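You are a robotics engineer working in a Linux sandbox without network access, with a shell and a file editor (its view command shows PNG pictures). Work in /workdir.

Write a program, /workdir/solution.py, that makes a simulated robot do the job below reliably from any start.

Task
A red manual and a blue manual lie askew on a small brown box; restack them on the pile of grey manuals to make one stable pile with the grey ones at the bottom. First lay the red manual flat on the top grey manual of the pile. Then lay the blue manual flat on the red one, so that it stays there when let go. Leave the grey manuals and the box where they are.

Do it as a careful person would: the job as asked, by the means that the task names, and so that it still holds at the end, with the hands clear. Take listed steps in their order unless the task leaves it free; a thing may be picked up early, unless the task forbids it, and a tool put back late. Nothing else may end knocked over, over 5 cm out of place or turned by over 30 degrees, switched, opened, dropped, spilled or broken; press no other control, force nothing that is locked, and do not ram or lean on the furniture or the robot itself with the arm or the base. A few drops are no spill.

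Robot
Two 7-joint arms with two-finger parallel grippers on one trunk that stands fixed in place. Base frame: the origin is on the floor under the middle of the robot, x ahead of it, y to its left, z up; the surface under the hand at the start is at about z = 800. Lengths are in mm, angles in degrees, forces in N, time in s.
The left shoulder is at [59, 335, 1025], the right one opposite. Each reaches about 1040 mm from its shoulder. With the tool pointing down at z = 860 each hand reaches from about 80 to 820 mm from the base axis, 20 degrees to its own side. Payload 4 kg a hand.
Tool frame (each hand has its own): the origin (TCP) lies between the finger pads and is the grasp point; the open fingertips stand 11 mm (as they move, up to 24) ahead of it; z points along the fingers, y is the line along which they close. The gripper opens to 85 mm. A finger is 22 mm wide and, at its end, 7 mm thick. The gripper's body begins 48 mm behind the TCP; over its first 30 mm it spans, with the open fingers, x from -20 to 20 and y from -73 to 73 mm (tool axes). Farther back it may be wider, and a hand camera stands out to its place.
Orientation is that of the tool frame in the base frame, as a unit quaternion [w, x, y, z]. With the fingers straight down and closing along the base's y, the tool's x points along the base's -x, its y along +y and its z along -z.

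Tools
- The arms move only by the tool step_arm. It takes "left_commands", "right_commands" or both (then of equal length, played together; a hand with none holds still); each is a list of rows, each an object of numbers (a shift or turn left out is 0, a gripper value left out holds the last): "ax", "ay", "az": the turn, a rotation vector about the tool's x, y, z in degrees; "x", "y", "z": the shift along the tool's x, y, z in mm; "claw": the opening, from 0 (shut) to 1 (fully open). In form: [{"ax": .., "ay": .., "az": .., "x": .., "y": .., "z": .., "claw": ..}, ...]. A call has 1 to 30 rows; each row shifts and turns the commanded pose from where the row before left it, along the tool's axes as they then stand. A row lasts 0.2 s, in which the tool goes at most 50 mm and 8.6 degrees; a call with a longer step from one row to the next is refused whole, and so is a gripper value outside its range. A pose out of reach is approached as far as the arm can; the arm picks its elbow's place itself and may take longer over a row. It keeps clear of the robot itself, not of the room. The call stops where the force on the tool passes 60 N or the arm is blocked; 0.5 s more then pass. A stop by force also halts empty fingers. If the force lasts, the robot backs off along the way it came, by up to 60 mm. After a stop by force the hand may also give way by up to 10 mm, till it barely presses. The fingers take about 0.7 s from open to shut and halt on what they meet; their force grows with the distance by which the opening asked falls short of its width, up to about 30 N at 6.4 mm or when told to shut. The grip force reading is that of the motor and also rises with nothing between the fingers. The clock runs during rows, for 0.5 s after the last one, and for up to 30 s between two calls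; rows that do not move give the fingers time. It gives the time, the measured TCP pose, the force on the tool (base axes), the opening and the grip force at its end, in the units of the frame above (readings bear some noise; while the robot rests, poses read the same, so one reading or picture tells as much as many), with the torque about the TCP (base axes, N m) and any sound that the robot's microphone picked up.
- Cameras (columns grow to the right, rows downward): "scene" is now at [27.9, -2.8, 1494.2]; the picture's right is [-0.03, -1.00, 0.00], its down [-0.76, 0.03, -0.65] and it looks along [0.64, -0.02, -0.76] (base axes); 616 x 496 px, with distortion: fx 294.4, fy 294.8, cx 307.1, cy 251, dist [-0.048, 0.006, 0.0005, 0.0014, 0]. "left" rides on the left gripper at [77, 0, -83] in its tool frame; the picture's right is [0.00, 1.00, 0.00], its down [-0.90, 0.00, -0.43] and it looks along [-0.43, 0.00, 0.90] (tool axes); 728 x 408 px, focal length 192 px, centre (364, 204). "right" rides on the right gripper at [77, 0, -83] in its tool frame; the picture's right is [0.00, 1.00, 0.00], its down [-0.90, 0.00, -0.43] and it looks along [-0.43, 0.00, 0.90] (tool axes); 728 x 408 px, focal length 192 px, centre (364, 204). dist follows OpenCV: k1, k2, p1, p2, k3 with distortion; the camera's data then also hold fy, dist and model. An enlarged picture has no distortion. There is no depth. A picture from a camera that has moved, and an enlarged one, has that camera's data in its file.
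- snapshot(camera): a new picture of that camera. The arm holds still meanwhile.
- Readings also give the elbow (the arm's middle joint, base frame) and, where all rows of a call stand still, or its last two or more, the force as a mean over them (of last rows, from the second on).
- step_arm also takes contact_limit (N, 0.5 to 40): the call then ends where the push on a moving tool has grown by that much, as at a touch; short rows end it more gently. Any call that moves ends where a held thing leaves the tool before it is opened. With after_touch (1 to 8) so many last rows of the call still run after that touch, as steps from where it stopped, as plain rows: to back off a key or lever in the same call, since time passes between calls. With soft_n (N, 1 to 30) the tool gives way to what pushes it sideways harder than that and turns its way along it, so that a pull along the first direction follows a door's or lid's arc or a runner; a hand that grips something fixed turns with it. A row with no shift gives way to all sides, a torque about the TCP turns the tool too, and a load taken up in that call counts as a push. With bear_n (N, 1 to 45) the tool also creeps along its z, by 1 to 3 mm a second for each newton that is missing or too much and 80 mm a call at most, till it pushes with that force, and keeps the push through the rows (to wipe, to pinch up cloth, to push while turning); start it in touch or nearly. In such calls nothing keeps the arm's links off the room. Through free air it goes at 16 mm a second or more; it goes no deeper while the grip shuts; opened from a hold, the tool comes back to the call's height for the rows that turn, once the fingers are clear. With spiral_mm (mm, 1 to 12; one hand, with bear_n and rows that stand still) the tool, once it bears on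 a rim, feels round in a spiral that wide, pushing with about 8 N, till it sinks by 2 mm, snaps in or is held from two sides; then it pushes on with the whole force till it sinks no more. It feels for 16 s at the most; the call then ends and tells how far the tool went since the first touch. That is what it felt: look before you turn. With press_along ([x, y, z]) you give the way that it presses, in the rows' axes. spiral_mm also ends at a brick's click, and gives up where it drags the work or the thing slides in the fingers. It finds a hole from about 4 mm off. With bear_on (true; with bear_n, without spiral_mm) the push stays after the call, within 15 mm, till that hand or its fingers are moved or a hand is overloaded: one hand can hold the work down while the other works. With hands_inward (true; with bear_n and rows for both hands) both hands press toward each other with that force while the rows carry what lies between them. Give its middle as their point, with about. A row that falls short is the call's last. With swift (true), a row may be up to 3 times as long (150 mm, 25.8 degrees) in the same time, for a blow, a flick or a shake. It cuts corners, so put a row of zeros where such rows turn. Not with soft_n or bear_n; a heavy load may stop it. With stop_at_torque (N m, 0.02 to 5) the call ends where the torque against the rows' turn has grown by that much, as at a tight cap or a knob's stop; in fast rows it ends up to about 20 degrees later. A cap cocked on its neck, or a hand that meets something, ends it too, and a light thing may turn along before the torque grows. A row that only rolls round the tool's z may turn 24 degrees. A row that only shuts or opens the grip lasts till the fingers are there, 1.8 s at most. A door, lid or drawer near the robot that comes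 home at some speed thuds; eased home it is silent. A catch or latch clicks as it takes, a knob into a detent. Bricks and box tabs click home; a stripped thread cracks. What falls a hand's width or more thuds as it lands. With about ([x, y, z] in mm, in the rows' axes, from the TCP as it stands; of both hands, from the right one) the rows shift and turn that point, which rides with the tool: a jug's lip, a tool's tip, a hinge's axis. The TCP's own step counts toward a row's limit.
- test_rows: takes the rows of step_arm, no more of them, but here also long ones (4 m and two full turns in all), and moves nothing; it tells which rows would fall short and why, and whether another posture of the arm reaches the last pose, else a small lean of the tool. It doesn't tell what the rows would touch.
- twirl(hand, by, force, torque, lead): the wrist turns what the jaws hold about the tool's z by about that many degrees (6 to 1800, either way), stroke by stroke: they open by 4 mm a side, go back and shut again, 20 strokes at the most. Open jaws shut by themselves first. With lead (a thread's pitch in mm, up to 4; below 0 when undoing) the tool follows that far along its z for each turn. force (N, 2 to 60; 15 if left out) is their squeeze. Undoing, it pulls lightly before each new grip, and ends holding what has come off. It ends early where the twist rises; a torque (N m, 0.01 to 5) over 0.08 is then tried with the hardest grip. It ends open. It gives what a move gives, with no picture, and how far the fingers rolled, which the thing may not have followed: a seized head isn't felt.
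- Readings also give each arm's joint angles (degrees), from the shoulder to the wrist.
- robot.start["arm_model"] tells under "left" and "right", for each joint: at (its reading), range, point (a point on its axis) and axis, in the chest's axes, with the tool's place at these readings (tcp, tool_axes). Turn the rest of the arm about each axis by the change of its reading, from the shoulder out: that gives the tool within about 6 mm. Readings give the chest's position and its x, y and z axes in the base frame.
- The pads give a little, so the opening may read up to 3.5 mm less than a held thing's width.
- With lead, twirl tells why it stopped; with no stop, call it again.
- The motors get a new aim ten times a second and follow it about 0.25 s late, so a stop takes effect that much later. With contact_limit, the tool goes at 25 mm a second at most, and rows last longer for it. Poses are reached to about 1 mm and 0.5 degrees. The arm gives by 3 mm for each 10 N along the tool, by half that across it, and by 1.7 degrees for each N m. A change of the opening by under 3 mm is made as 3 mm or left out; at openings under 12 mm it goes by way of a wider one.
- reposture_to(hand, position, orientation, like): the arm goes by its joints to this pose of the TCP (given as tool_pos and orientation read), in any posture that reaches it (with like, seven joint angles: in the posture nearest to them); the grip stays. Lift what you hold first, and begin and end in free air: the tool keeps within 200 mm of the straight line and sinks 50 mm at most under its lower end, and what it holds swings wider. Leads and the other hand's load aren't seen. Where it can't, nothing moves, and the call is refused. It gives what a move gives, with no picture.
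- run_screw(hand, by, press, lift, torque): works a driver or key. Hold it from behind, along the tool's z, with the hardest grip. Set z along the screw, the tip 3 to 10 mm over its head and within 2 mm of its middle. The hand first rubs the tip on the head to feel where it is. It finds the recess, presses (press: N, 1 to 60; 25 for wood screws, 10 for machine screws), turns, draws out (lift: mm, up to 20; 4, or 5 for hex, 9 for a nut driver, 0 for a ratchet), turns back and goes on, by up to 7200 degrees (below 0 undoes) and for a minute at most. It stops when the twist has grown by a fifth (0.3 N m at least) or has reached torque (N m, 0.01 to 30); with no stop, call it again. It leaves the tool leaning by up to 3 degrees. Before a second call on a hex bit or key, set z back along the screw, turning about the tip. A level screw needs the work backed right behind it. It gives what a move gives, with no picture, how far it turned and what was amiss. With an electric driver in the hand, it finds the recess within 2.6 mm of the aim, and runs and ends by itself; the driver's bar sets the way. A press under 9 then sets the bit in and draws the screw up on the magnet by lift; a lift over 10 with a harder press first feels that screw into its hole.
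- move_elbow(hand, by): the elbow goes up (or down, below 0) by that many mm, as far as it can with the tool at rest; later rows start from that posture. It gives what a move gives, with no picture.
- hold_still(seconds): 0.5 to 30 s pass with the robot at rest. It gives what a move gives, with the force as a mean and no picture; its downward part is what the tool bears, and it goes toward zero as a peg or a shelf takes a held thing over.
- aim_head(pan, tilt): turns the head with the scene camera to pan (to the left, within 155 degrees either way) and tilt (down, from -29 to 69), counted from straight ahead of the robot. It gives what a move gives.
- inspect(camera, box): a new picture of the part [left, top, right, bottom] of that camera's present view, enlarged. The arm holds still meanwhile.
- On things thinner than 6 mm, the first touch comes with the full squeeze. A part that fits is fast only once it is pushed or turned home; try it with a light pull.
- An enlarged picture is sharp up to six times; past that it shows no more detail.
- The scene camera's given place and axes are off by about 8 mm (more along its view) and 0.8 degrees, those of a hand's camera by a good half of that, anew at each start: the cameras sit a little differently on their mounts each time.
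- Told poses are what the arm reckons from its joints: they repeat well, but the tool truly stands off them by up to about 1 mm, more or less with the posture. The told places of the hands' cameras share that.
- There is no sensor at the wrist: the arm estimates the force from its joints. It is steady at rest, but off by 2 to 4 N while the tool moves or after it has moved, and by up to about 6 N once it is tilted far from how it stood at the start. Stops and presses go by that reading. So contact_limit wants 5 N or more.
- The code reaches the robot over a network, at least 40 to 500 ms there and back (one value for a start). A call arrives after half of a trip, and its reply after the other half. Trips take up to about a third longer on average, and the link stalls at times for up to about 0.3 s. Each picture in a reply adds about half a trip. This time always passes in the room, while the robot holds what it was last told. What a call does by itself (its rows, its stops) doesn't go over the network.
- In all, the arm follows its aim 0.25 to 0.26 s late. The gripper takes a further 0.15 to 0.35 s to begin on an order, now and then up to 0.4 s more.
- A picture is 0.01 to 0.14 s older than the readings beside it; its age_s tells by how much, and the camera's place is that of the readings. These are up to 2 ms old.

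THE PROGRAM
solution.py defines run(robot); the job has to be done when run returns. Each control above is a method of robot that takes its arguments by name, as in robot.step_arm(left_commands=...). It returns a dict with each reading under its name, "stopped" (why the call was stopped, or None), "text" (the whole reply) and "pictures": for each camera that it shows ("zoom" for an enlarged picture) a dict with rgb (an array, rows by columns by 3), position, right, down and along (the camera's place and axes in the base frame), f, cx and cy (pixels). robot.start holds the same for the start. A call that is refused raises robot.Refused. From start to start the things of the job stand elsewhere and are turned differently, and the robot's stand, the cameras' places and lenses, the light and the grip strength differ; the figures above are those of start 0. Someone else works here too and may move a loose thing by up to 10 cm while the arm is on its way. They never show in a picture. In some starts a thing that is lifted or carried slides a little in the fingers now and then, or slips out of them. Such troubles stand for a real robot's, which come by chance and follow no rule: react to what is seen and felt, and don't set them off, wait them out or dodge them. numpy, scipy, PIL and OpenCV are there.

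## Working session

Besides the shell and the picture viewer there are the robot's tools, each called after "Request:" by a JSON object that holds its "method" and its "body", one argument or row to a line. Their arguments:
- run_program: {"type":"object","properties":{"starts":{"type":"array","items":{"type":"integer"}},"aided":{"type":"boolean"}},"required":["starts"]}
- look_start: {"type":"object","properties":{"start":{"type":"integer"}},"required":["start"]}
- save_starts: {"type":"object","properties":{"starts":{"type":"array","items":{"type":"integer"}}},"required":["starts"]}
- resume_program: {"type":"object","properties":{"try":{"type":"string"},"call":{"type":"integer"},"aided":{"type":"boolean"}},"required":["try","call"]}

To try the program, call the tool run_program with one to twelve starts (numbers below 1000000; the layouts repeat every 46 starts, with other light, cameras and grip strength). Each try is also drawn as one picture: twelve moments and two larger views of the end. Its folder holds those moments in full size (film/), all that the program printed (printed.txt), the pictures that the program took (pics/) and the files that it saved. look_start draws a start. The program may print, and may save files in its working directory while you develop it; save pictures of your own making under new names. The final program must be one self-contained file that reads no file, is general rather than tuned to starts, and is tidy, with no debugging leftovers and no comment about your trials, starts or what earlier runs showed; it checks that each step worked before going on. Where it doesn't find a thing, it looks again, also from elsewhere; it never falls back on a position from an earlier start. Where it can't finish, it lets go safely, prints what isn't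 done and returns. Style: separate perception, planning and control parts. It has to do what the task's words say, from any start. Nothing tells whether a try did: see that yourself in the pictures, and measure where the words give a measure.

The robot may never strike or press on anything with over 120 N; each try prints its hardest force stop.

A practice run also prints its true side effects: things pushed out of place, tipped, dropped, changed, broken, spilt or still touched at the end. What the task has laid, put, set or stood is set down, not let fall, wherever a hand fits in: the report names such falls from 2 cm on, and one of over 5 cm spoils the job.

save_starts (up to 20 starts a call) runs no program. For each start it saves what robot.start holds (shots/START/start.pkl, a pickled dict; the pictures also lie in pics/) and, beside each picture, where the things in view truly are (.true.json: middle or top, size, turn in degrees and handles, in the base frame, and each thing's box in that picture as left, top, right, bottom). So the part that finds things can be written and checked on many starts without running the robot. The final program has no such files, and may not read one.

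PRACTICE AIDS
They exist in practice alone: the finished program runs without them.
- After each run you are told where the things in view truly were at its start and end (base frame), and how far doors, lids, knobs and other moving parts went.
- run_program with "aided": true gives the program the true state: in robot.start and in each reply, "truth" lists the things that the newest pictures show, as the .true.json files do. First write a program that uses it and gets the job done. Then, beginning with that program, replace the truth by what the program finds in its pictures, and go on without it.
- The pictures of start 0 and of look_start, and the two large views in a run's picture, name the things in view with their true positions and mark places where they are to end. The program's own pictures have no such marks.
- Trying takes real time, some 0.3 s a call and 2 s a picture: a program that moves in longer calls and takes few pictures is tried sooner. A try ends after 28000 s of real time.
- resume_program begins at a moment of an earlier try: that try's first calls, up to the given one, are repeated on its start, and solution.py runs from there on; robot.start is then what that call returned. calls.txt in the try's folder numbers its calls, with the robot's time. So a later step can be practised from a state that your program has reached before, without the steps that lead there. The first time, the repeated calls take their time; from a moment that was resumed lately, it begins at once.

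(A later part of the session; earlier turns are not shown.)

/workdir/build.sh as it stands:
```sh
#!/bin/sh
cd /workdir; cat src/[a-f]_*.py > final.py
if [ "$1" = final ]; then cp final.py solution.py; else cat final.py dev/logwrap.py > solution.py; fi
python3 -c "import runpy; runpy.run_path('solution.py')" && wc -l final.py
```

Request:
{"method": "run_program", "body": {
  "starts": [94,95,96,102,106,108,109,110,111,112,114,118]
}}

```text
start 94: the program ran to its end; ended at 246 s after 158 calls; force stops 0; side effects: none; picture: runs/013_start94/film.png
truly, at the start (base frame, mm): lab manual middle [629.0, 50.0, 903.0], turned -30.0 degrees; lab manual middle [831.0, 280.0, 830.0], turned 49.0 degrees; lab manual middle [636.0, 43.0, 891.0], turned -45.0 degrees; burn paper box middle [636.0, 43.0, 842.0], turned -45.0 degrees; lab manual middle [831.0, 280.0, 818.0], turned 42.0 degrees
truly, at the end (base frame, mm): lab manual middle [834.0, 284.0, 842.0], turned 50.0 degrees; lab manual middle [832.0, 279.0, 830.0], turned 49.0 degrees; lab manual middle [834.0, 287.0, 854.0], turned 50.0 degrees; burn paper box middle [636.0, 43.0, 842.0], turned -45.0 degrees; tied lead coil middle [860.0, -172.0, 828.0], turned -8.0 degrees; tied lead coil middle [860.0, -172.0, 809.0], turned -45.0 degrees
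Done: the red manual lies on the grey pile and the blue one on the red.

start 95: the program ran to its end; ended at 285 s after 156 calls; force stops 0; side effects: none; picture: runs/013_start95/film.png
truly, at the start (base frame, mm): lab manual middle [629.0, 49.0, 903.0], turned -30.0 degrees; lab manual middle [950.0, 398.0, 830.0], turned 49.0 degrees; lab manual middle [636.0, 42.0, 891.0], turned -45.0 degrees; burn paper box middle [636.0, 42.0, 842.0], turned -45.0 degrees
truly, at the end (base frame, mm): lab manual middle [949.0, 400.0, 842.0], turned 49.0 degrees; lab manual middle [950.0, 398.0, 830.0], turned 49.0 degrees; lab manual middle [947.0, 403.0, 854.0], turned 48.0 degrees; burn paper box middle [636.0, 43.0, 842.0], turned -45.0 degrees
Done: the red manual lies on the grey pile and the blue one on the red.

start 96: the program ran to its end; ended at 317 s after 165 calls; force stops 0; side effects: none; picture: runs/013_start96/film.png
truly, at the start (base frame, mm): lab manual middle [629.0, 49.0, 903.0], turned -30.0 degrees; lab manual middle [777.0, 226.0, 830.0], turned 49.0 degrees; lab manual middle [636.0, 42.0, 891.0], turned -45.0 degrees; burn paper box middle [636.0, 42.0, 842.0], turned -45.0 degrees
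truly, at the end (base frame, mm): lab manual middle [777.0, 226.0, 842.0], turned 50.0 degrees; lab manual middle [778.0, 224.0, 830.0], turned 49.0 degrees; lab manual middle [774.0, 227.0, 854.0], turned -130.0 degrees; burn paper box middle [636.0, 42.0, 842.0], turned -45.0 degrees; tied lead coil middle [805.0, -227.0, 828.0], turned -8.0 degrees; tied lead coil middle [812.0, -36.0, 828.0], turned 66.0 degrees; tied lead coil middle [805.0, -227.0, 809.0], turned -45.0 degrees; tied lead coil middle [812.0, -36.0, 809.0], turned 29.0 degrees
Done: the red manual lies on the grey pile and the blue one on the red.

start 102: the program ran to its end; ended at 236 s after 157 calls; force stops 0; side effects: none; picture: runs/013_start102/film.png
truly, at the start (base frame, mm): lab manual middle [629.0, 120.0, 903.0], turned -30.0 degrees; lab manual middle [836.0, 355.0, 830.0], turned 49.0 degrees; lab manual middle [636.0, 113.0, 891.0], turned -45.0 degrees; burn paper box middle [636.0, 113.0, 842.0], turned -45.0 degrees; lab manual middle [836.0, 355.0, 818.0], turned 42.0 degrees; lab manual middle [836.0, 355.0, 806.0], turned 35.0 degrees
truly, at the end (base frame, mm): lab manual middle [837.0, 357.0, 842.0], turned 50.0 degrees; lab manual middle [837.0, 354.0, 830.0], turned 49.0 degrees; lab manual middle [835.0, 360.0, 854.0], turned 49.0 degrees; burn paper box middle [636.0, 113.0, 842.0], turned -45.0 degrees; tied lead coil middle [864.0, -98.0, 828.0], turned -8.0 degrees
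Done: the red manual lies on the grey pile and the blue one on the red.

start 106: the program ran to its end; ended at 295 s after 159 calls; force stops 0; side effects: none; picture: runs/013_start106/film.png
truly, at the start (base frame, mm): lab manual middle [594.0, 85.0, 903.0], turned -30.0 degrees; lab manual middle [822.0, 342.0, 830.0], turned 49.0 degrees; lab manual middle [601.0, 78.0, 891.0], turned -45.0 degrees; burn paper box middle [601.0, 78.0, 842.0], turned -45.0 degrees; lab manual middle [822.0, 342.0, 818.0], turned 42.0 degrees; lab manual middle [822.0, 342.0, 806.0], turned 35.0 degrees
truly, at the end (base frame, mm): lab manual middle [825.0, 345.0, 842.0], turned 50.0 degrees; lab manual middle [823.0, 340.0, 830.0], turned 49.0 degrees; lab manual middle [823.0, 349.0, 854.0], turned 50.0 degrees; burn paper box middle [601.0, 78.0, 842.0], turned -45.0 degrees
Done: the red manual lies on the grey pile and the blue one on the red.

start 108: the program ran to its end; ended at 279 s after 153 calls; force stops 0; side effects: none; picture: runs/013_start108/film.png
truly, at the start (base frame, mm): lab manual middle [629.0, 49.0, 903.0], turned -30.0 degrees; lab manual middle [774.0, 222.0, 830.0], turned 49.0 degrees; lab manual middle [636.0, 42.0, 891.0], turned -45.0 degrees; burn paper box middle [636.0, 42.0, 842.0], turned -45.0 degrees; lab manual middle [774.0, 222.0, 818.0], turned 42.0 degrees; lab manual middle [774.0, 222.0, 806.0], turned 35.0 degrees
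truly, at the end (base frame, mm): lab manual middle [776.0, 224.0, 842.0], turned 50.0 degrees; lab manual middle [775.0, 221.0, 830.0], turned 49.0 degrees; lab manual middle [774.0, 225.0, 854.0], turned -130.0 degrees; burn paper box middle [636.0, 42.0, 842.0], turned -45.0 degrees; tied lead coil middle [809.0, -40.0, 828.0], turned 66.0 degrees; tied lead coil middle [802.0, -231.0, 828.0], turned -8.0 degrees; tied lead coil middle [809.0, -40.0, 809.0], turned 29.0 degrees; tied lead coil middle [802.0, -231.0, 809.0], turned -45.0 degrees
Done: the red manual lies on the grey pile and the blue one on the red.

start 109: the program ran to its end; ended at 247 s after 154 calls; force stops 0; side effects: none; picture: runs/013_start109/film.png
truly, at the start (base frame, mm): lab manual middle [629.0, 50.0, 903.0], turned -30.0 degrees; lab manual middle [804.0, 253.0, 830.0], turned 49.0 degrees; lab manual middle [636.0, 43.0, 891.0], turned -45.0 degrees; burn paper box middle [636.0, 43.0, 842.0], turned -45.0 degrees
truly, at the end (base frame, mm): lab manual middle [806.0, 255.0, 842.0], turned 50.0 degrees; lab manual middle [805.0, 252.0, 830.0], turned 49.0 degrees; lab manual middle [803.0, 256.0, 854.0], turned -130.0 degrees; burn paper box middle [636.0, 43.0, 842.0], turned -45.0 degrees; tied lead coil middle [832.0, -200.0, 828.0], turned -8.0 degrees; tied lead coil middle [832.0, -200.0, 809.0], turned -45.0 degrees
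Done: the red manual lies on the grey pile and the blue one on the red.

start 110: the program ran to its end; ended at 259 s after 157 calls; force stops 0; side effects: none; picture: runs/013_start110/film.png
truly, at the start (base frame, mm): lab manual middle [629.0, 50.0, 903.0], turned -30.0 degrees; lab manual middle [862.0, 311.0, 830.0], turned 49.0 degrees; lab manual middle [636.0, 43.0, 891.0], turned -45.0 degrees; burn paper box middle [636.0, 43.0, 842.0], turned -45.0 degrees
truly, at the end (base frame, mm): lab manual middle [863.0, 313.0, 842.0], turned 50.0 degrees; lab manual middle [863.0, 310.0, 830.0], turned 49.0 degrees; lab manual middle [862.0, 317.0, 854.0], turned 50.0 degrees; burn paper box middle [636.0, 43.0, 842.0], turned -45.0 degrees; tied lead coil middle [890.0, -142.0, 828.0], turned -8.0 degrees
Done: the red manual lies on the grey pile and the blue one on the red.

start 111: the program ran to its end; ended at 265 s after 157 calls; force stops 0; side effects: none; picture: runs/013_start111/film.png
truly, at the start (base frame, mm): lab manual middle [629.0, 50.0, 903.0], turned -30.0 degrees; lab manual middle [829.0, 278.0, 830.0], turned 49.0 degrees; lab manual middle [636.0, 43.0, 891.0], turned -45.0 degrees; burn paper box middle [636.0, 43.0, 842.0], turned -45.0 degrees
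truly, at the end (base frame, mm): lab manual middle [830.0, 280.0, 842.0], turned 50.0 degrees; lab manual middle [830.0, 276.0, 830.0], turned 49.0 degrees; lab manual middle [829.0, 284.0, 854.0], turned 50.0 degrees; burn paper box middle [636.0, 43.0, 842.0], turned -45.0 degrees; tied lead coil middle [857.0, -175.0, 828.0], turned -8.0 degrees
Done: the red manual lies on the grey pile and the blue one on the red.

start 112: the program ran to its end; ended at 299 s after 157 calls; force stops 0; side effects: none; picture: runs/013_start112/film.png
truly, at the start (base frame, mm): lab manual middle [594.0, 85.0, 903.0], turned -30.0 degrees; lab manual middle [846.0, 365.0, 830.0], turned 49.0 degrees; lab manual middle [601.0, 78.0, 891.0], turned -45.0 degrees; burn paper box middle [601.0, 78.0, 842.0], turned -45.0 degrees
truly, at the end (base frame, mm): lab manual middle [848.0, 366.0, 842.0], turned 50.0 degrees; lab manual middle [846.0, 364.0, 830.0], turned 49.0 degrees; lab manual middle [847.0, 370.0, 854.0], turned 49.0 degrees; burn paper box middle [601.0, 78.0, 842.0], turned -45.0 degrees
Done: the red manual lies on the grey pile and the blue one on the red.

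start 114: the program ran to its end; ended at 266 s after 157 calls; force stops 0; side effects: none; picture: runs/013_start114/film.png
truly, at the start (base frame, mm): lab manual middle [629.0, 49.0, 903.0], turned -30.0 degrees; lab manual middle [831.0, 279.0, 830.0], turned 49.0 degrees; lab manual middle [636.0, 42.0, 891.0], turned -45.0 degrees; burn paper box middle [636.0, 42.0, 842.0], turned -45.0 degrees
truly, at the end (base frame, mm): lab manual middle [832.0, 281.0, 842.0], turned 50.0 degrees; lab manual middle [832.0, 278.0, 830.0], turned 49.0 degrees; lab manual middle [831.0, 286.0, 854.0], turned 50.0 degrees; burn paper box middle [636.0, 42.0, 842.0], turned -45.0 degrees; tied lead coil middle [859.0, -173.0, 828.0], turned -8.0 degrees
Done: the red manual lies on the grey pile and the blue one on the red.

start 118: the program ran to its end; ended at 230 s after 157 calls; force stops 0; side effects: none; picture: runs/013_start118/film.png
truly, at the start (base frame, mm): lab manual middle [629.0, 49.0, 903.0], turned -30.0 degrees; lab manual middle [878.0, 327.0, 830.0], turned 49.0 degrees; lab manual middle [636.0, 42.0, 891.0], turned -45.0 degrees; burn paper box middle [636.0, 42.0, 842.0], turned -45.0 degrees
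truly, at the end (base frame, mm): lab manual middle [880.0, 329.0, 842.0], turned 50.0 degrees; lab manual middle [879.0, 326.0, 830.0], turned 49.0 degrees; lab manual middle [878.0, 332.0, 854.0], turned 49.0 degrees; burn paper box middle [636.0, 42.0, 842.0], turned -45.0 degrees
Done: the red manual lies on the grey pile and the blue one on the red.
```

```bash
cd /workdir && ls && wc -l solution.py final.py && for d in runs/013_start*; do echo "$d $(grep -c . $d/printed.txt) $(grep -h '^==' $d/brief.txt 2>/dev/null | awk '{print $2}' | tr '\n' ' ')"; done
```

```text
build.sh
dev
final.py
pics
runs
shots
solution.py
src
src_v1
src_v2
start0
tmp
  1428 solution.py
  1375 final.py
  2803 total
runs/013_start102 1 pinch draw_out pinch carry set_down push pinch carry set_down push finish 
runs/013_start106 1 pinch draw_out pinch carry set_down push pinch carry set_down push finish 
runs/013_start108 1 pinch draw_out pinch carry set_down push pinch carry set_down push finish 
runs/013_start109 1 pinch draw_out pinch carry set_down push pinch carry set_down push finish 
runs/013_start110 1 pinch draw_out pinch carry set_down push pinch carry set_down push finish 
runs/013_start111 1 pinch draw_out pinch carry set_down push pinch carry set_down push finish 
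runs/013_start112 1 pinch draw_out pinch carry set_down push pinch carry set_down push finish 
runs/013_start114 1 pinch draw_out pinch carry set_down push pinch carry set_down push finish 
runs/013_start118 1 pinch draw_out pinch carry set_down push pinch carry set_down push finish 
runs/013_start94 1 pinch draw_out pinch carry set_down push pinch carry set_down push finish 
runs/013_start95 1 pinch draw_out pinch carry set_down push pinch carry set_down push finish 
runs/013_start96 1 pinch draw_out pinch carry set_down push push pinch carry set_down push finish 
```

View /workdir/runs/013_start96/film.png

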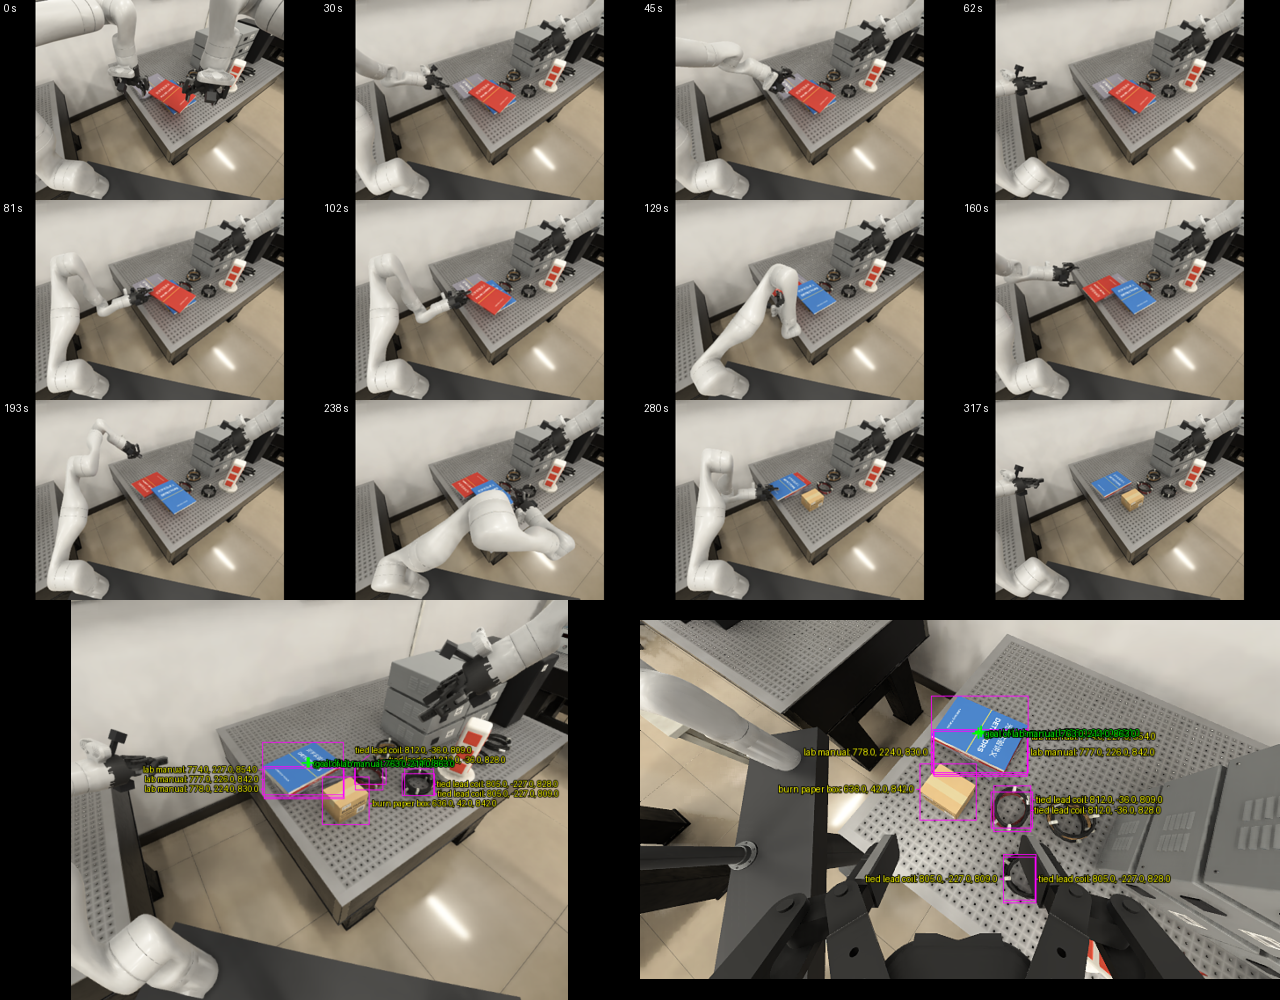

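```bash
cd /workdir && ./build.sh final && cmp final.py solution.py && md5sum solution.py && grep -nE "open\(|pickle|truth|import os|start [0-9]" solution.py; grep -n "print(" solution.py
```

```text
1375 final.py
212f2ad4e1dded893c04c266960cf9a2  solution.py
1106:                print(f"Surveying again: {trouble}")
1200:                print(f"Starting over with the {name} manual: {trouble}")
1340:            print(f"Setting it down where it is: {trouble}")
1370:                print("Done: the red manual lies on the grey pile and the blue one on the red.")
1375:        print(f"Not done: {'; '.join(undone)} ({trouble}).")
```

Request:
{"method": "run_program", "body": {
  "starts": [30,31,32,33,34,35,36,37,38,39,40,41]
}}

```text
start 30: the program ran to its end; ended at 232 s after 155 calls; force stops 0; side effects: none; picture: runs/014_start30/film.png
truly, at the start (base frame, mm): lab manual middle [629.0, 50.0, 903.0], turned -30.0 degrees; lab manual middle [1012.0, 461.0, 830.0], turned 49.0 degrees; lab manual middle [636.0, 43.0, 891.0], turned -45.0 degrees; burn paper box middle [636.0, 43.0, 842.0], turned -45.0 degrees
truly, at the end (base frame, mm): lab manual middle [1012.0, 463.0, 842.0], turned 49.0 degrees; lab manual middle [1013.0, 460.0, 830.0], turned 49.0 degrees; lab manual middle [1012.0, 466.0, 854.0], turned 49.0 degrees; burn paper box middle [636.0, 43.0, 842.0], turned -45.0 degrees
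Done: the red manual lies on the grey pile and the blue one on the red.

start 31: the program ran to its end; ended at 239 s after 152 calls; force stops 0; side effects: none; picture: runs/014_start31/film.png
truly, at the start (base frame, mm): lab manual middle [629.0, 49.0, 903.0], turned -30.0 degrees; lab manual middle [791.0, 240.0, 830.0], turned 49.0 degrees; lab manual middle [636.0, 42.0, 891.0], turned -45.0 degrees; burn paper box middle [636.0, 42.0, 842.0], turned -45.0 degrees; tied lead coil middle [827.0, -22.0, 828.0], turned 66.0 degrees; tied lead coil middle [820.0, -213.0, 828.0], turned -8.0 degrees
truly, at the end (base frame, mm): lab manual middle [792.0, 241.0, 842.0], turned 49.0 degrees; lab manual middle [792.0, 239.0, 830.0], turned 49.0 degrees; lab manual middle [789.0, 243.0, 854.0], turned -130.0 degrees; burn paper box middle [636.0, 42.0, 842.0], turned -45.0 degrees; tied lead coil middle [820.0, -213.0, 828.0], turned -8.0 degrees; tied lead coil middle [827.0, -22.0, 828.0], turned 66.0 degrees; tied lead coil middle [820.0, -213.0, 809.0], turned -45.0 degrees
Done: the red manual lies on the grey pile and the blue one on the red.

start 32: the program ran to its end; ended at 302 s after 155 calls; force stops 0; side effects: none; picture: runs/014_start32/film.png
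truly, at the start (base frame, mm): lab manual middle [629.0, 49.0, 903.0], turned -30.0 degrees; lab manual middle [971.0, 419.0, 830.0], turned 49.0 degrees; lab manual middle [636.0, 42.0, 891.0], turned -45.0 degrees; burn paper box middle [636.0, 42.0, 842.0], turned -45.0 degrees
truly, at the end (base frame, mm): lab manual middle [971.0, 421.0, 842.0], turned 49.0 degrees; lab manual middle [972.0, 418.0, 830.0], turned 49.0 degrees; lab manual middle [971.0, 424.0, 854.0], turned 48.0 degrees; burn paper box middle [636.0, 42.0, 842.0], turned -45.0 degrees
Done: the red manual lies on the grey pile and the blue one on the red.

start 33: the program ran to its end; ended at 270 s after 156 calls; force stops 0; side effects: none; picture: runs/014_start33/film.png
truly, at the start (base frame, mm): lab manual middle [700.0, 50.0, 903.0], turned -30.0 degrees; lab manual middle [853.0, 231.0, 830.0], turned 49.0 degrees; lab manual middle [707.0, 43.0, 891.0], turned -45.0 degrees; burn paper box middle [707.0, 43.0, 842.0], turned -45.0 degrees; lab manual middle [853.0, 231.0, 818.0], turned 42.0 degrees; lab manual middle [853.0, 231.0, 806.0], turned 35.0 degrees
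truly, at the end (base frame, mm): lab manual middle [855.0, 233.0, 842.0], turned 50.0 degrees; lab manual middle [854.0, 230.0, 830.0], turned 49.0 degrees; lab manual middle [852.0, 235.0, 854.0], turned -130.0 degrees; burn paper box middle [707.0, 43.0, 842.0], turned -45.0 degrees; tied lead coil middle [881.0, -222.0, 828.0], turned -8.0 degrees; tied lead coil middle [888.0, -31.0, 828.0], turned 66.0 degrees; tied lead coil middle [881.0, -222.0, 809.0], turned -45.0 degrees; tied lead coil middle [888.0, -31.0, 809.0], turned 29.0 degrees
Done: the red manual lies on the grey pile and the blue one on the red.

start 34: the program ran to its end; ended at 286 s after 155 calls; force stops 0; side effects: none; picture: runs/014_start34/film.png
truly, at the start (base frame, mm): lab manual middle [559.0, 49.0, 903.0], turned -30.0 degrees; lab manual middle [963.0, 482.0, 830.0], turned 49.0 degrees; lab manual middle [566.0, 42.0, 891.0], turned -45.0 degrees; burn paper box middle [566.0, 42.0, 842.0], turned -45.0 degrees
truly, at the end (base frame, mm): lab manual middle [965.0, 483.0, 842.0], turned 49.0 degrees; lab manual middle [964.0, 481.0, 830.0], turned 49.0 degrees; lab manual middle [964.0, 485.0, 854.0], turned 48.0 degrees; burn paper box middle [566.0, 42.0, 842.0], turned -45.0 degrees
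Done: the red manual lies on the grey pile and the blue one on the red.

start 35: the program ran to its end; ended at 270 s after 157 calls; force stops 0; side effects: none; picture: runs/014_start35/film.png
truly, at the start (base frame, mm): lab manual middle [629.0, 49.0, 903.0], turned -30.0 degrees; lab manual middle [869.0, 317.0, 830.0], turned 49.0 degrees; lab manual middle [636.0, 42.0, 891.0], turned -45.0 degrees; burn paper box middle [636.0, 42.0, 842.0], turned -45.0 degrees
truly, at the end (base frame, mm): lab manual middle [871.0, 320.0, 842.0], turned 50.0 degrees; lab manual middle [870.0, 317.0, 830.0], turned 49.0 degrees; lab manual middle [868.0, 323.0, 854.0], turned 49.0 degrees; burn paper box middle [636.0, 42.0, 842.0], turned -45.0 degrees
Done: the red manual lies on the grey pile and the blue one on the red.

start 36: the program ran to its end; ended at 265 s after 159 calls; force stops 0; side effects: none; picture: runs/014_start36/film.png
truly, at the start (base frame, mm): lab manual middle [629.0, 50.0, 903.0], turned -30.0 degrees; lab manual middle [883.0, 332.0, 830.0], turned 49.0 degrees; lab manual middle [636.0, 43.0, 891.0], turned -45.0 degrees; burn paper box middle [636.0, 43.0, 842.0], turned -45.0 degrees
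truly, at the end (base frame, mm): lab manual middle [885.0, 334.0, 842.0], turned 50.0 degrees; lab manual middle [884.0, 331.0, 830.0], turned 49.0 degrees; lab manual middle [885.0, 338.0, 854.0], turned 50.0 degrees; burn paper box middle [636.0, 43.0, 842.0], turned -45.0 degrees
Done: the red manual lies on the grey pile and the blue one on the red.

start 37: the program ran to its end; ended at 260 s after 159 calls; force stops 0; side effects: none; picture: runs/014_start37/film.png
truly, at the start (base frame, mm): lab manual middle [594.0, 85.0, 903.0], turned -30.0 degrees; lab manual middle [831.0, 442.0, 830.0], turned 49.0 degrees; lab manual middle [601.0, 78.0, 891.0], turned -45.0 degrees; burn paper box middle [601.0, 78.0, 842.0], turned -45.0 degrees
truly, at the end (base frame, mm): lab manual middle [831.0, 444.0, 842.0], turned 50.0 degrees; lab manual middle [832.0, 441.0, 830.0], turned 49.0 degrees; lab manual middle [829.0, 447.0, 854.0], turned 49.0 degrees; burn paper box middle [601.0, 78.0, 842.0], turned -45.0 degrees; lab manual middle [831.0, 442.0, 818.0], turned 42.0 degrees; lab manual middle [831.0, 442.0, 806.0], turned 35.0 degrees
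Done: the red manual lies on the grey pile and the blue one on the red.

start 38: the program ran to its end; ended at 262 s after 155 calls; force stops 0; side effects: none; picture: runs/014_start38/film.png
truly, at the start (base frame, mm): lab manual middle [629.0, 49.0, 903.0], turned -30.0 degrees; lab manual middle [788.0, 236.0, 830.0], turned 49.0 degrees; lab manual middle [636.0, 42.0, 891.0], turned -45.0 degrees; burn paper box middle [636.0, 42.0, 842.0], turned -45.0 degrees
truly, at the end (base frame, mm): lab manual middle [790.0, 239.0, 842.0], turned 50.0 degrees; lab manual middle [789.0, 235.0, 830.0], turned 49.0 degrees; lab manual middle [786.0, 239.0, 854.0], turned -131.0 degrees; burn paper box middle [636.0, 42.0, 842.0], turned -45.0 degrees; tied lead coil middle [816.0, -216.0, 828.0], turned -8.0 degrees; tied lead coil middle [823.0, -25.0, 828.0], turned 66.0 degrees; tied lead coil middle [816.0, -216.0, 809.0], turned -45.0 degrees; tied lead coil middle [823.0, -25.0, 809.0], turned 29.0 degrees
Done: the red manual lies on the grey pile and the blue one on the red.

start 39: the program ran to its end; ended at 243 s after 162 calls; force stops 0; side effects: none; picture: runs/014_start39/film.png
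truly, at the start (base frame, mm): lab manual middle [559.0, 50.0, 903.0], turned -30.0 degrees; lab manual middle [889.0, 408.0, 830.0], turned 49.0 degrees; lab manual middle [566.0, 43.0, 891.0], turned -45.0 degrees; burn paper box middle [566.0, 43.0, 842.0], turned -45.0 degrees
truly, at the end (base frame, mm): lab manual middle [890.0, 410.0, 842.0], turned 49.0 degrees; lab manual middle [889.0, 408.0, 830.0], turned 49.0 degrees; lab manual middle [888.0, 413.0, 854.0], turned 49.0 degrees; burn paper box middle [566.0, 43.0, 842.0], turned -45.0 degrees
Done: the red manual lies on the grey pile and the blue one on the red.

start 40: the program ran to its end; ended at 248 s after 157 calls; force stops 0; side effects: none; picture: runs/014_start40/film.png
truly, at the start (base frame, mm): lab manual middle [629.0, 50.0, 903.0], turned -30.0 degrees; lab manual middle [882.0, 391.0, 830.0], turned 49.0 degrees; lab manual middle [636.0, 43.0, 891.0], turned -45.0 degrees; burn paper box middle [636.0, 43.0, 842.0], turned -45.0 degrees
truly, at the end (base frame, mm): lab manual middle [882.0, 394.0, 842.0], turned 50.0 degrees; lab manual middle [882.0, 391.0, 830.0], turned 49.0 degrees; lab manual middle [880.0, 398.0, 854.0], turned 50.0 degrees; burn paper box middle [636.0, 43.0, 842.0], turned -45.0 degrees
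Done: the red manual lies on the grey pile and the blue one on the red.

start 41: the program ran to its end; ended at 283 s after 155 calls; force stops 0; side effects: none; picture: runs/014_start41/film.png
truly, at the start (base frame, mm): lab manual middle [629.0, 49.0, 903.0], turned -30.0 degrees; lab manual middle [1010.0, 458.0, 830.0], turned 49.0 degrees; lab manual middle [636.0, 42.0, 891.0], turned -45.0 degrees; burn paper box middle [636.0, 42.0, 842.0], turned -45.0 degrees
truly, at the end (base frame, mm): lab manual middle [1011.0, 460.0, 842.0], turned 49.0 degrees; lab manual middle [1011.0, 457.0, 830.0], turned 49.0 degrees; lab manual middle [1010.0, 462.0, 854.0], turned 48.0 degrees; burn paper box middle [636.0, 42.0, 842.0], turned -45.0 degrees
Done: the red manual lies on the grey pile and the blue one on the red.
```

```bash
cd /workdir && ls runs/014_start30 runs/014_start30/film && python3 - <<'EOF'
from PIL import Image, ImageDraw
import glob
ds = sorted(glob.glob('runs/014_start*'))
W, H = 400, 300
sheet = Image.new('RGB', (4*W, 3*H))
for i, d in enumerate(ds):
    f = sorted(glob.glob(d + '/film/*'))
    f = [x for x in f if x.endswith(('.png', '.jpg'))]
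    im = Image.open(d + '/film.png').convert('RGB').crop((995, 400, 1245, 600)).resize((W, H), Image.LANCZOS)
    ImageDraw.Draw(im).text((5, 5), d.split('_')[-1], fill=(255, 0, 0))
    sheet.paste(im, ((i % 4)*W, (i//4)*H))
sheet.save('tmp/ends014.png')
EOF
```

```text
runs/014_start30:
calls.txt
film
film.png
pics
printed.txt
solution.py

runs/014_start30/film:
00_0s.png
01_32s.png
02_46s.png
03_71s.png
04_82s.png
05_101s.png
06_113s.png
07_135s.png
08_156s.png
09_185s.png
10_206s.png
11_232s.png
```

View /workdir/tmp/ends014.png

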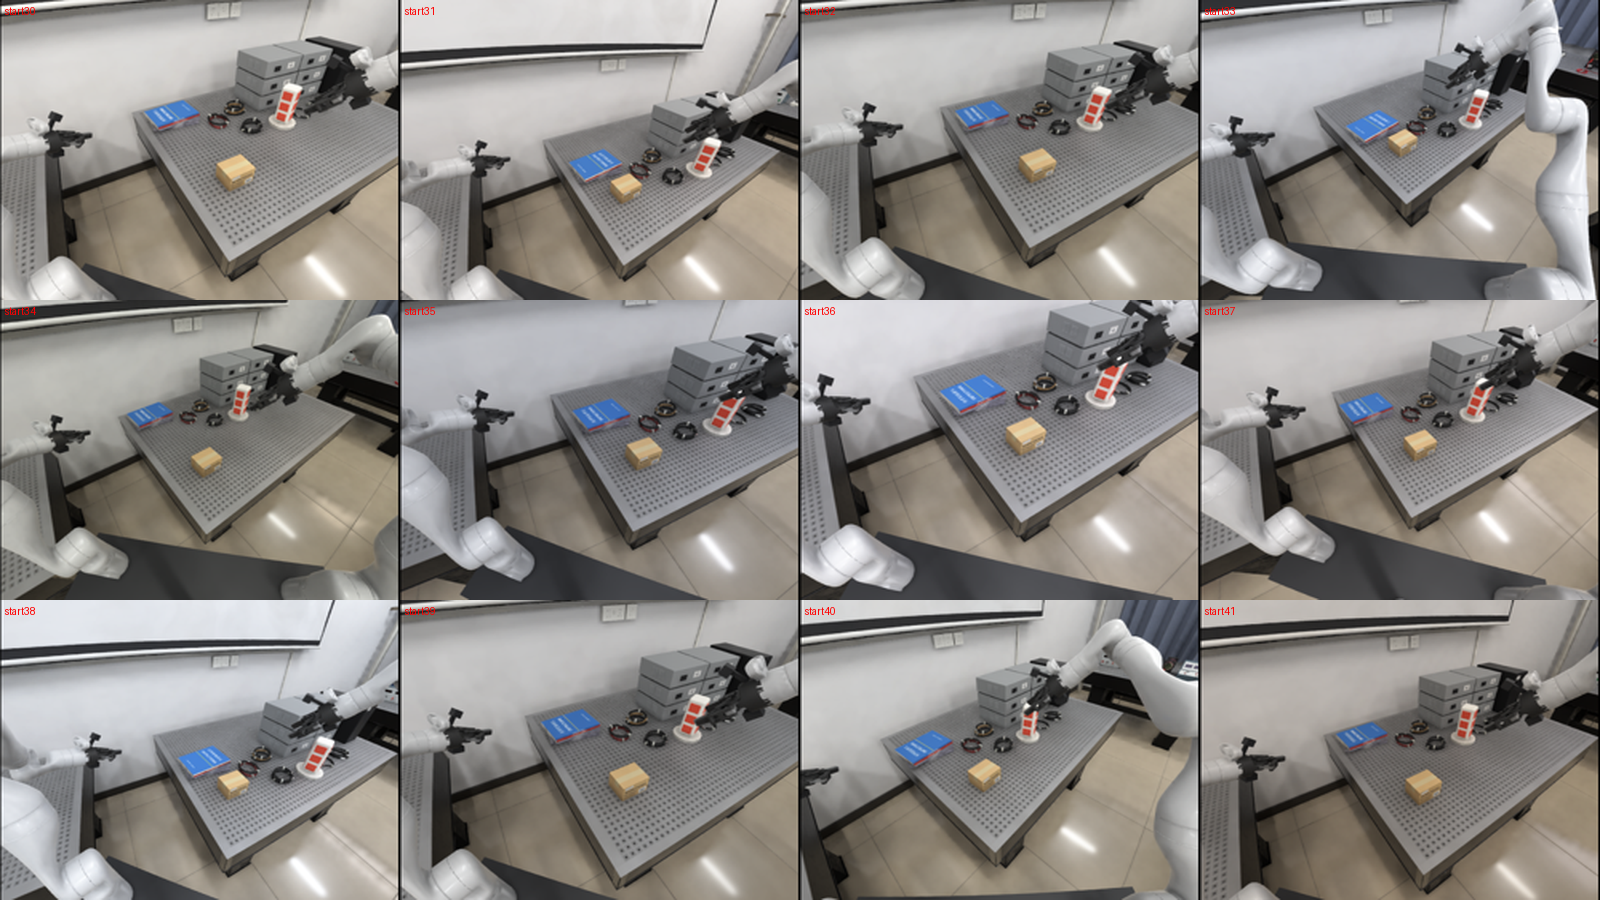

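Request:
{"method": "run_program", "body": {
  "starts": [42,43,44,45,1003,2718,31415,57721,141421,271828,577215,999331]
}}

```text
start 42: the program ran to its end; ended at 249 s after 154 calls; force stops 0; side effects: none; picture: runs/015_start42/film.png
truly, at the start (base frame, mm): lab manual middle [559.0, 50.0, 903.0], turned -30.0 degrees; lab manual middle [735.0, 254.0, 830.0], turned 49.0 degrees; lab manual middle [566.0, 43.0, 891.0], turned -45.0 degrees; burn paper box middle [566.0, 43.0, 842.0], turned -45.0 degrees; tied lead coil middle [763.0, -198.0, 828.0], turned -8.0 degrees; lab manual middle [735.0, 254.0, 818.0], turned 42.0 degrees; tied lead coil middle [763.0, -198.0, 809.0], turned -45.0 degrees; lab manual middle [735.0, 254.0, 806.0], turned 35.0 degrees
truly, at the end (base frame, mm): lab manual middle [737.0, 257.0, 842.0], turned 50.0 degrees; lab manual middle [736.0, 253.0, 830.0], turned 49.0 degrees; lab manual middle [734.0, 258.0, 854.0], turned -130.0 degrees; burn paper box middle [566.0, 43.0, 842.0], turned -45.0 degrees; tied lead coil middle [763.0, -198.0, 828.0], turned -8.0 degrees; tied lead coil middle [770.0, -7.0, 828.0], turned 66.0 degrees; tied lead coil middle [763.0, -198.0, 809.0], turned -45.0 degrees
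Done: the red manual lies on the grey pile and the blue one on the red.

start 43: the program ran to its end; ended at 263 s after 157 calls; force stops 0; side effects: none; picture: runs/015_start43/film.png
truly, at the start (base frame, mm): lab manual middle [629.0, 49.0, 903.0], turned -30.0 degrees; lab manual middle [808.0, 256.0, 830.0], turned 49.0 degrees; lab manual middle [636.0, 42.0, 891.0], turned -45.0 degrees; burn paper box middle [636.0, 42.0, 842.0], turned -45.0 degrees
truly, at the end (base frame, mm): lab manual middle [809.0, 258.0, 842.0], turned 50.0 degrees; lab manual middle [809.0, 255.0, 830.0], turned 49.0 degrees; lab manual middle [809.0, 263.0, 854.0], turned 50.0 degrees; burn paper box middle [636.0, 42.0, 842.0], turned -45.0 degrees; tied lead coil middle [836.0, -197.0, 828.0], turned -8.0 degrees
Done: the red manual lies on the grey pile and the blue one on the red.

start 44: the program ran to its end; ended at 228 s after 156 calls; force stops 0; side effects: none; picture: runs/015_start44/film.png
truly, at the start (base frame, mm): lab manual middle [629.0, 50.0, 903.0], turned -30.0 degrees; lab manual middle [982.0, 431.0, 830.0], turned 49.0 degrees; lab manual middle [636.0, 43.0, 891.0], turned -45.0 degrees; burn paper box middle [636.0, 43.0, 842.0], turned -45.0 degrees
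truly, at the end (base frame, mm): lab manual middle [984.0, 432.0, 842.0], turned 49.0 degrees; lab manual middle [983.0, 430.0, 830.0], turned 49.0 degrees; lab manual middle [985.0, 435.0, 854.0], turned 48.0 degrees; burn paper box middle [636.0, 43.0, 842.0], turned -45.0 degrees
Done: the red manual lies on the grey pile and the blue one on the red.

start 45: the program ran to its end; ended at 296 s after 155 calls; force stops 0; side effects: none; picture: runs/015_start45/film.png
truly, at the start (base frame, mm): lab manual middle [629.0, 50.0, 903.0], turned -30.0 degrees; lab manual middle [773.0, 222.0, 830.0], turned 49.0 degrees; lab manual middle [636.0, 43.0, 891.0], turned -45.0 degrees; burn paper box middle [636.0, 43.0, 842.0], turned -45.0 degrees; tied lead coil middle [808.0, -40.0, 828.0], turned 66.0 degrees; tied lead coil middle [801.0, -231.0, 828.0], turned -8.0 degrees; tied lead coil middle [808.0, -40.0, 809.0], turned 29.0 degrees
truly, at the end (base frame, mm): lab manual middle [772.0, 223.0, 842.0], turned 49.0 degrees; lab manual middle [774.0, 221.0, 830.0], turned 49.0 degrees; lab manual middle [769.0, 225.0, 854.0], turned -131.0 degrees; burn paper box middle [636.0, 43.0, 842.0], turned -45.0 degrees; tied lead coil middle [808.0, -40.0, 828.0], turned 66.0 degrees; tied lead coil middle [801.0, -231.0, 828.0], turned -8.0 degrees; tied lead coil middle [808.0, -40.0, 809.0], turned 29.0 degrees; tied lead coil middle [801.0, -231.0, 809.0], turned -45.0 degrees
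Done: the red manual lies on the grey pile and the blue one on the red.

start 1003: the program ran to its end; ended at 249 s after 159 calls; force stops 0; side effects: none; picture: runs/015_start1003/film.png
truly, at the start (base frame, mm): lab manual middle [594.0, 85.0, 903.0], turned -30.0 degrees; lab manual middle [831.0, 442.0, 830.0], turned 49.0 degrees; lab manual middle [601.0, 78.0, 891.0], turned -45.0 degrees; burn paper box middle [601.0, 78.0, 842.0], turned -45.0 degrees
truly, at the end (base frame, mm): lab manual middle [833.0, 445.0, 842.0], turned 50.0 degrees; lab manual middle [832.0, 441.0, 830.0], turned 49.0 degrees; lab manual middle [831.0, 448.0, 854.0], turned 50.0 degrees; burn paper box middle [601.0, 78.0, 842.0], turned -45.0 degrees; lab manual middle [831.0, 442.0, 818.0], turned 42.0 degrees
Done: the red manual lies on the grey pile and the blue one on the red.

start 2718: the program ran to its end; ended at 260 s after 155 calls; force stops 0; side effects: none; picture: runs/015_start2718/film.png
truly, at the start (base frame, mm): lab manual middle [629.0, 50.0, 903.0], turned -30.0 degrees; lab manual middle [777.0, 226.0, 830.0], turned 49.0 degrees; lab manual middle [636.0, 43.0, 891.0], turned -45.0 degrees; burn paper box middle [636.0, 43.0, 842.0], turned -45.0 degrees; tied lead coil middle [805.0, -227.0, 828.0], turned -8.0 degrees
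truly, at the end (base frame, mm): lab manual middle [779.0, 228.0, 842.0], turned 50.0 degrees; lab manual middle [778.0, 225.0, 830.0], turned 49.0 degrees; lab manual middle [779.0, 230.0, 854.0], turned -130.0 degrees; burn paper box middle [636.0, 43.0, 842.0], turned -45.0 degrees; tied lead coil middle [805.0, -227.0, 828.0], turned -8.0 degrees; tied lead coil middle [812.0, -36.0, 828.0], turned 66.0 degrees; tied lead coil middle [805.0, -227.0, 809.0], turned -45.0 degrees; tied lead coil middle [812.0, -36.0, 809.0], turned 29.0 degrees
Done: the red manual lies on the grey pile and the blue one on the red.

start 31415: the program ran to its end; ended at 279 s after 157 calls; force stops 0; side effects: none; picture: runs/015_start31415/film.png
truly, at the start (base frame, mm): lab manual middle [629.0, 50.0, 903.0], turned -30.0 degrees; lab manual middle [807.0, 256.0, 830.0], turned 49.0 degrees; lab manual middle [636.0, 43.0, 891.0], turned -45.0 degrees; burn paper box middle [636.0, 43.0, 842.0], turned -45.0 degrees; lab manual middle [807.0, 256.0, 818.0], turned 42.0 degrees; lab manual middle [807.0, 256.0, 806.0], turned 35.0 degrees
truly, at the end (base frame, mm): lab manual middle [810.0, 257.0, 842.0], turned 50.0 degrees; lab manual middle [808.0, 255.0, 830.0], turned 49.0 degrees; lab manual middle [809.0, 260.0, 854.0], turned 49.0 degrees; burn paper box middle [636.0, 43.0, 842.0], turned -45.0 degrees; tied lead coil middle [836.0, -196.0, 828.0], turned -8.0 degrees; tied lead coil middle [836.0, -196.0, 809.0], turned -45.0 degrees; tied lead coil middle [843.0, -5.0, 828.0], turned 66.0 degrees
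Done: the red manual lies on the grey pile and the blue one on the red.

start 57721: the program ran to its end; ended at 321 s after 159 calls; force stops 0; side effects: none; picture: runs/015_start57721/film.png
truly, at the start (base frame, mm): lab manual middle [594.0, 85.0, 903.0], turned -30.0 degrees; lab manual middle [831.0, 442.0, 830.0], turned 49.0 degrees; lab manual middle [601.0, 78.0, 891.0], turned -45.0 degrees; burn paper box middle [601.0, 78.0, 842.0], turned -45.0 degrees
truly, at the end (base frame, mm): lab manual middle [831.0, 445.0, 842.0], turned 50.0 degrees; lab manual middle [831.0, 441.0, 830.0], turned 49.0 degrees; lab manual middle [830.0, 449.0, 854.0], turned 50.0 degrees; burn paper box middle [601.0, 78.0, 842.0], turned -45.0 degrees; lab manual middle [831.0, 442.0, 818.0], turned 42.0 degrees; lab manual middle [831.0, 442.0, 806.0], turned 35.0 degrees; tied lead coil middle [859.0, -11.0, 828.0], turned -8.0 degrees
Done: the red manual lies on the grey pile and the blue one on the red.

start 141421: the program ran to its end; ended at 280 s after 154 calls; force stops 0; side effects: none; picture: runs/015_start141421/film.png
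truly, at the start (base frame, mm): lab manual middle [629.0, 49.0, 903.0], turned -30.0 degrees; lab manual middle [804.0, 252.0, 830.0], turned 49.0 degrees; lab manual middle [636.0, 42.0, 891.0], turned -45.0 degrees; burn paper box middle [636.0, 42.0, 842.0], turned -45.0 degrees; lab manual middle [804.0, 252.0, 818.0], turned 42.0 degrees; lab manual middle [804.0, 252.0, 806.0], turned 35.0 degrees
truly, at the end (base frame, mm): lab manual middle [807.0, 256.0, 842.0], turned 50.0 degrees; lab manual middle [805.0, 252.0, 830.0], turned 49.0 degrees; lab manual middle [803.0, 257.0, 854.0], turned -130.0 degrees; burn paper box middle [636.0, 42.0, 842.0], turned -45.0 degrees; tied lead coil middle [832.0, -200.0, 828.0], turned -8.0 degrees; tied lead coil middle [839.0, -9.0, 828.0], turned 66.0 degrees
Done: the red manual lies on the grey pile and the blue one on the red.

start 271828: the program ran to its end; ended at 239 s after 160 calls; force stops 0; side effects: none; picture: runs/015_start271828/film.png
truly, at the start (base frame, mm): lab manual middle [594.0, 85.0, 903.0], turned -30.0 degrees; lab manual middle [822.0, 342.0, 830.0], turned 49.0 degrees; lab manual middle [601.0, 78.0, 891.0], turned -45.0 degrees; burn paper box middle [601.0, 78.0, 842.0], turned -45.0 degrees
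truly, at the end (base frame, mm): lab manual middle [824.0, 344.0, 842.0], turned 50.0 degrees; lab manual middle [823.0, 341.0, 830.0], turned 49.0 degrees; lab manual middle [822.0, 347.0, 854.0], turned 49.0 degrees; burn paper box middle [601.0, 78.0, 842.0], turned -45.0 degrees
Done: the red manual lies on the grey pile and the blue one on the red.

start 577215: the program ran to its end; ended at 245 s after 157 calls; force stops 0; side effects: none; picture: runs/015_start577215/film.png
truly, at the start (base frame, mm): lab manual middle [700.0, 49.0, 903.0], turned -30.0 degrees; lab manual middle [1027.0, 404.0, 830.0], turned 49.0 degrees; lab manual middle [707.0, 42.0, 891.0], turned -45.0 degrees; burn paper box middle [707.0, 42.0, 842.0], turned -45.0 degrees
truly, at the end (base frame, mm): lab manual middle [1027.0, 406.0, 842.0], turned 49.0 degrees; lab manual middle [1028.0, 403.0, 830.0], turned 49.0 degrees; lab manual middle [1026.0, 408.0, 854.0], turned 49.0 degrees; burn paper box middle [707.0, 42.0, 842.0], turned -45.0 degrees
Done: the red manual lies on the grey pile and the blue one on the red.

start 999331: the program ran to its end; ended at 251 s after 155 calls; force stops 0; side effects: none; picture: runs/015_start999331/film.png
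truly, at the start (base frame, mm): lab manual middle [629.0, 49.0, 903.0], turned -30.0 degrees; lab manual middle [967.0, 415.0, 830.0], turned 49.0 degrees; lab manual middle [636.0, 42.0, 891.0], turned -45.0 degrees; burn paper box middle [636.0, 42.0, 842.0], turned -45.0 degrees
truly, at the end (base frame, mm): lab manual middle [968.0, 415.0, 842.0], turned 49.0 degrees; lab manual middle [967.0, 414.0, 830.0], turned 49.0 degrees; lab manual middle [967.0, 419.0, 854.0], turned 48.0 degrees; burn paper box middle [636.0, 42.0, 842.0], turned -45.0 degrees
Done: the red manual lies on the grey pile and the blue one on the red.
```

```bash
cd /workdir && md5sum solution.py runs/014_start30/solution.py runs/015_start999331/solution.py && cat runs/01[45]_start*/printed.txt | sort | uniq -c && python3 - <<'EOF'
from PIL import Image, ImageDraw
import glob
ds = sorted(glob.glob('runs/015_start*'), key=lambda d: int(d.split('start')[-1]))
W, H = 400, 300
sheet = Image.new('RGB', (4*W, 3*H))
for i, d in enumerate(ds):
    im = Image.open(sorted(glob.glob(d + '/film/*.png'))[-1]).convert('RGB')
    w, h = im.size
    im = im.crop((int(.1*w), int(.1*h), int(.8*w), int(.75*h))).resize((W, H), Image.LANCZOS)
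    ImageDraw.Draw(im).text((5, 5), d.split('_')[-1], fill=(255, 0, 0))
    sheet.paste(im, ((i % 4)*W, (i//4)*H))
sheet.save('tmp/ends015.png')
EOF
```

```text
212f2ad4e1dded893c04c266960cf9a2  solution.py
212f2ad4e1dded893c04c266960cf9a2  runs/014_start30/solution.py
212f2ad4e1dded893c04c266960cf9a2  runs/015_start999331/solution.py
     24 Done: the red manual lies on the grey pile and the blue one on the red.
```

View /workdir/tmp/ends015.png

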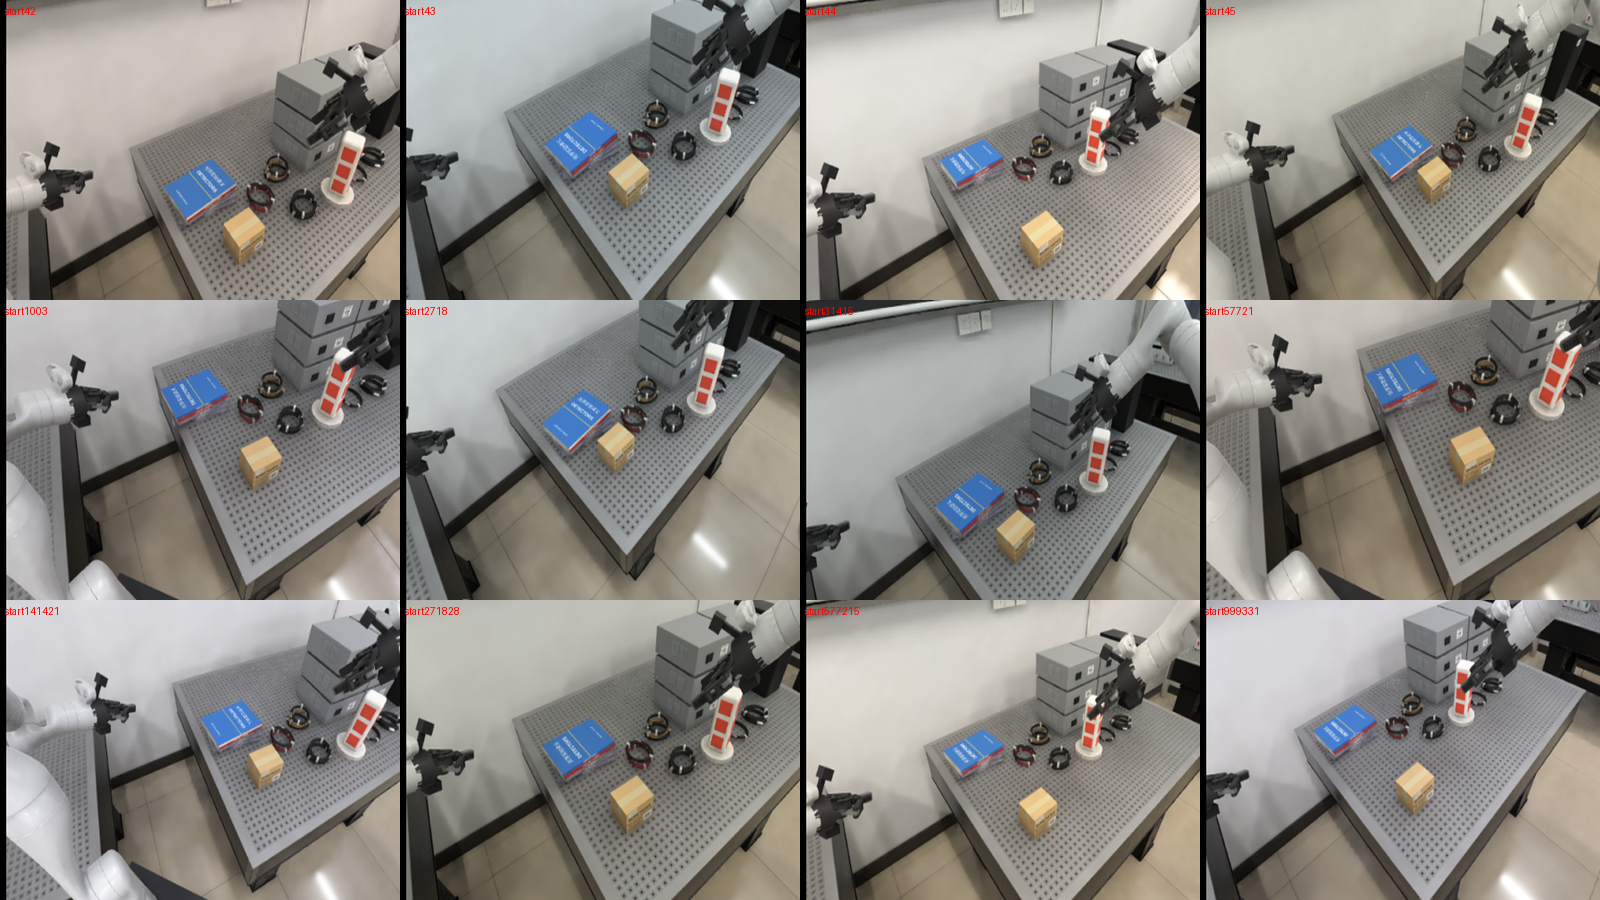

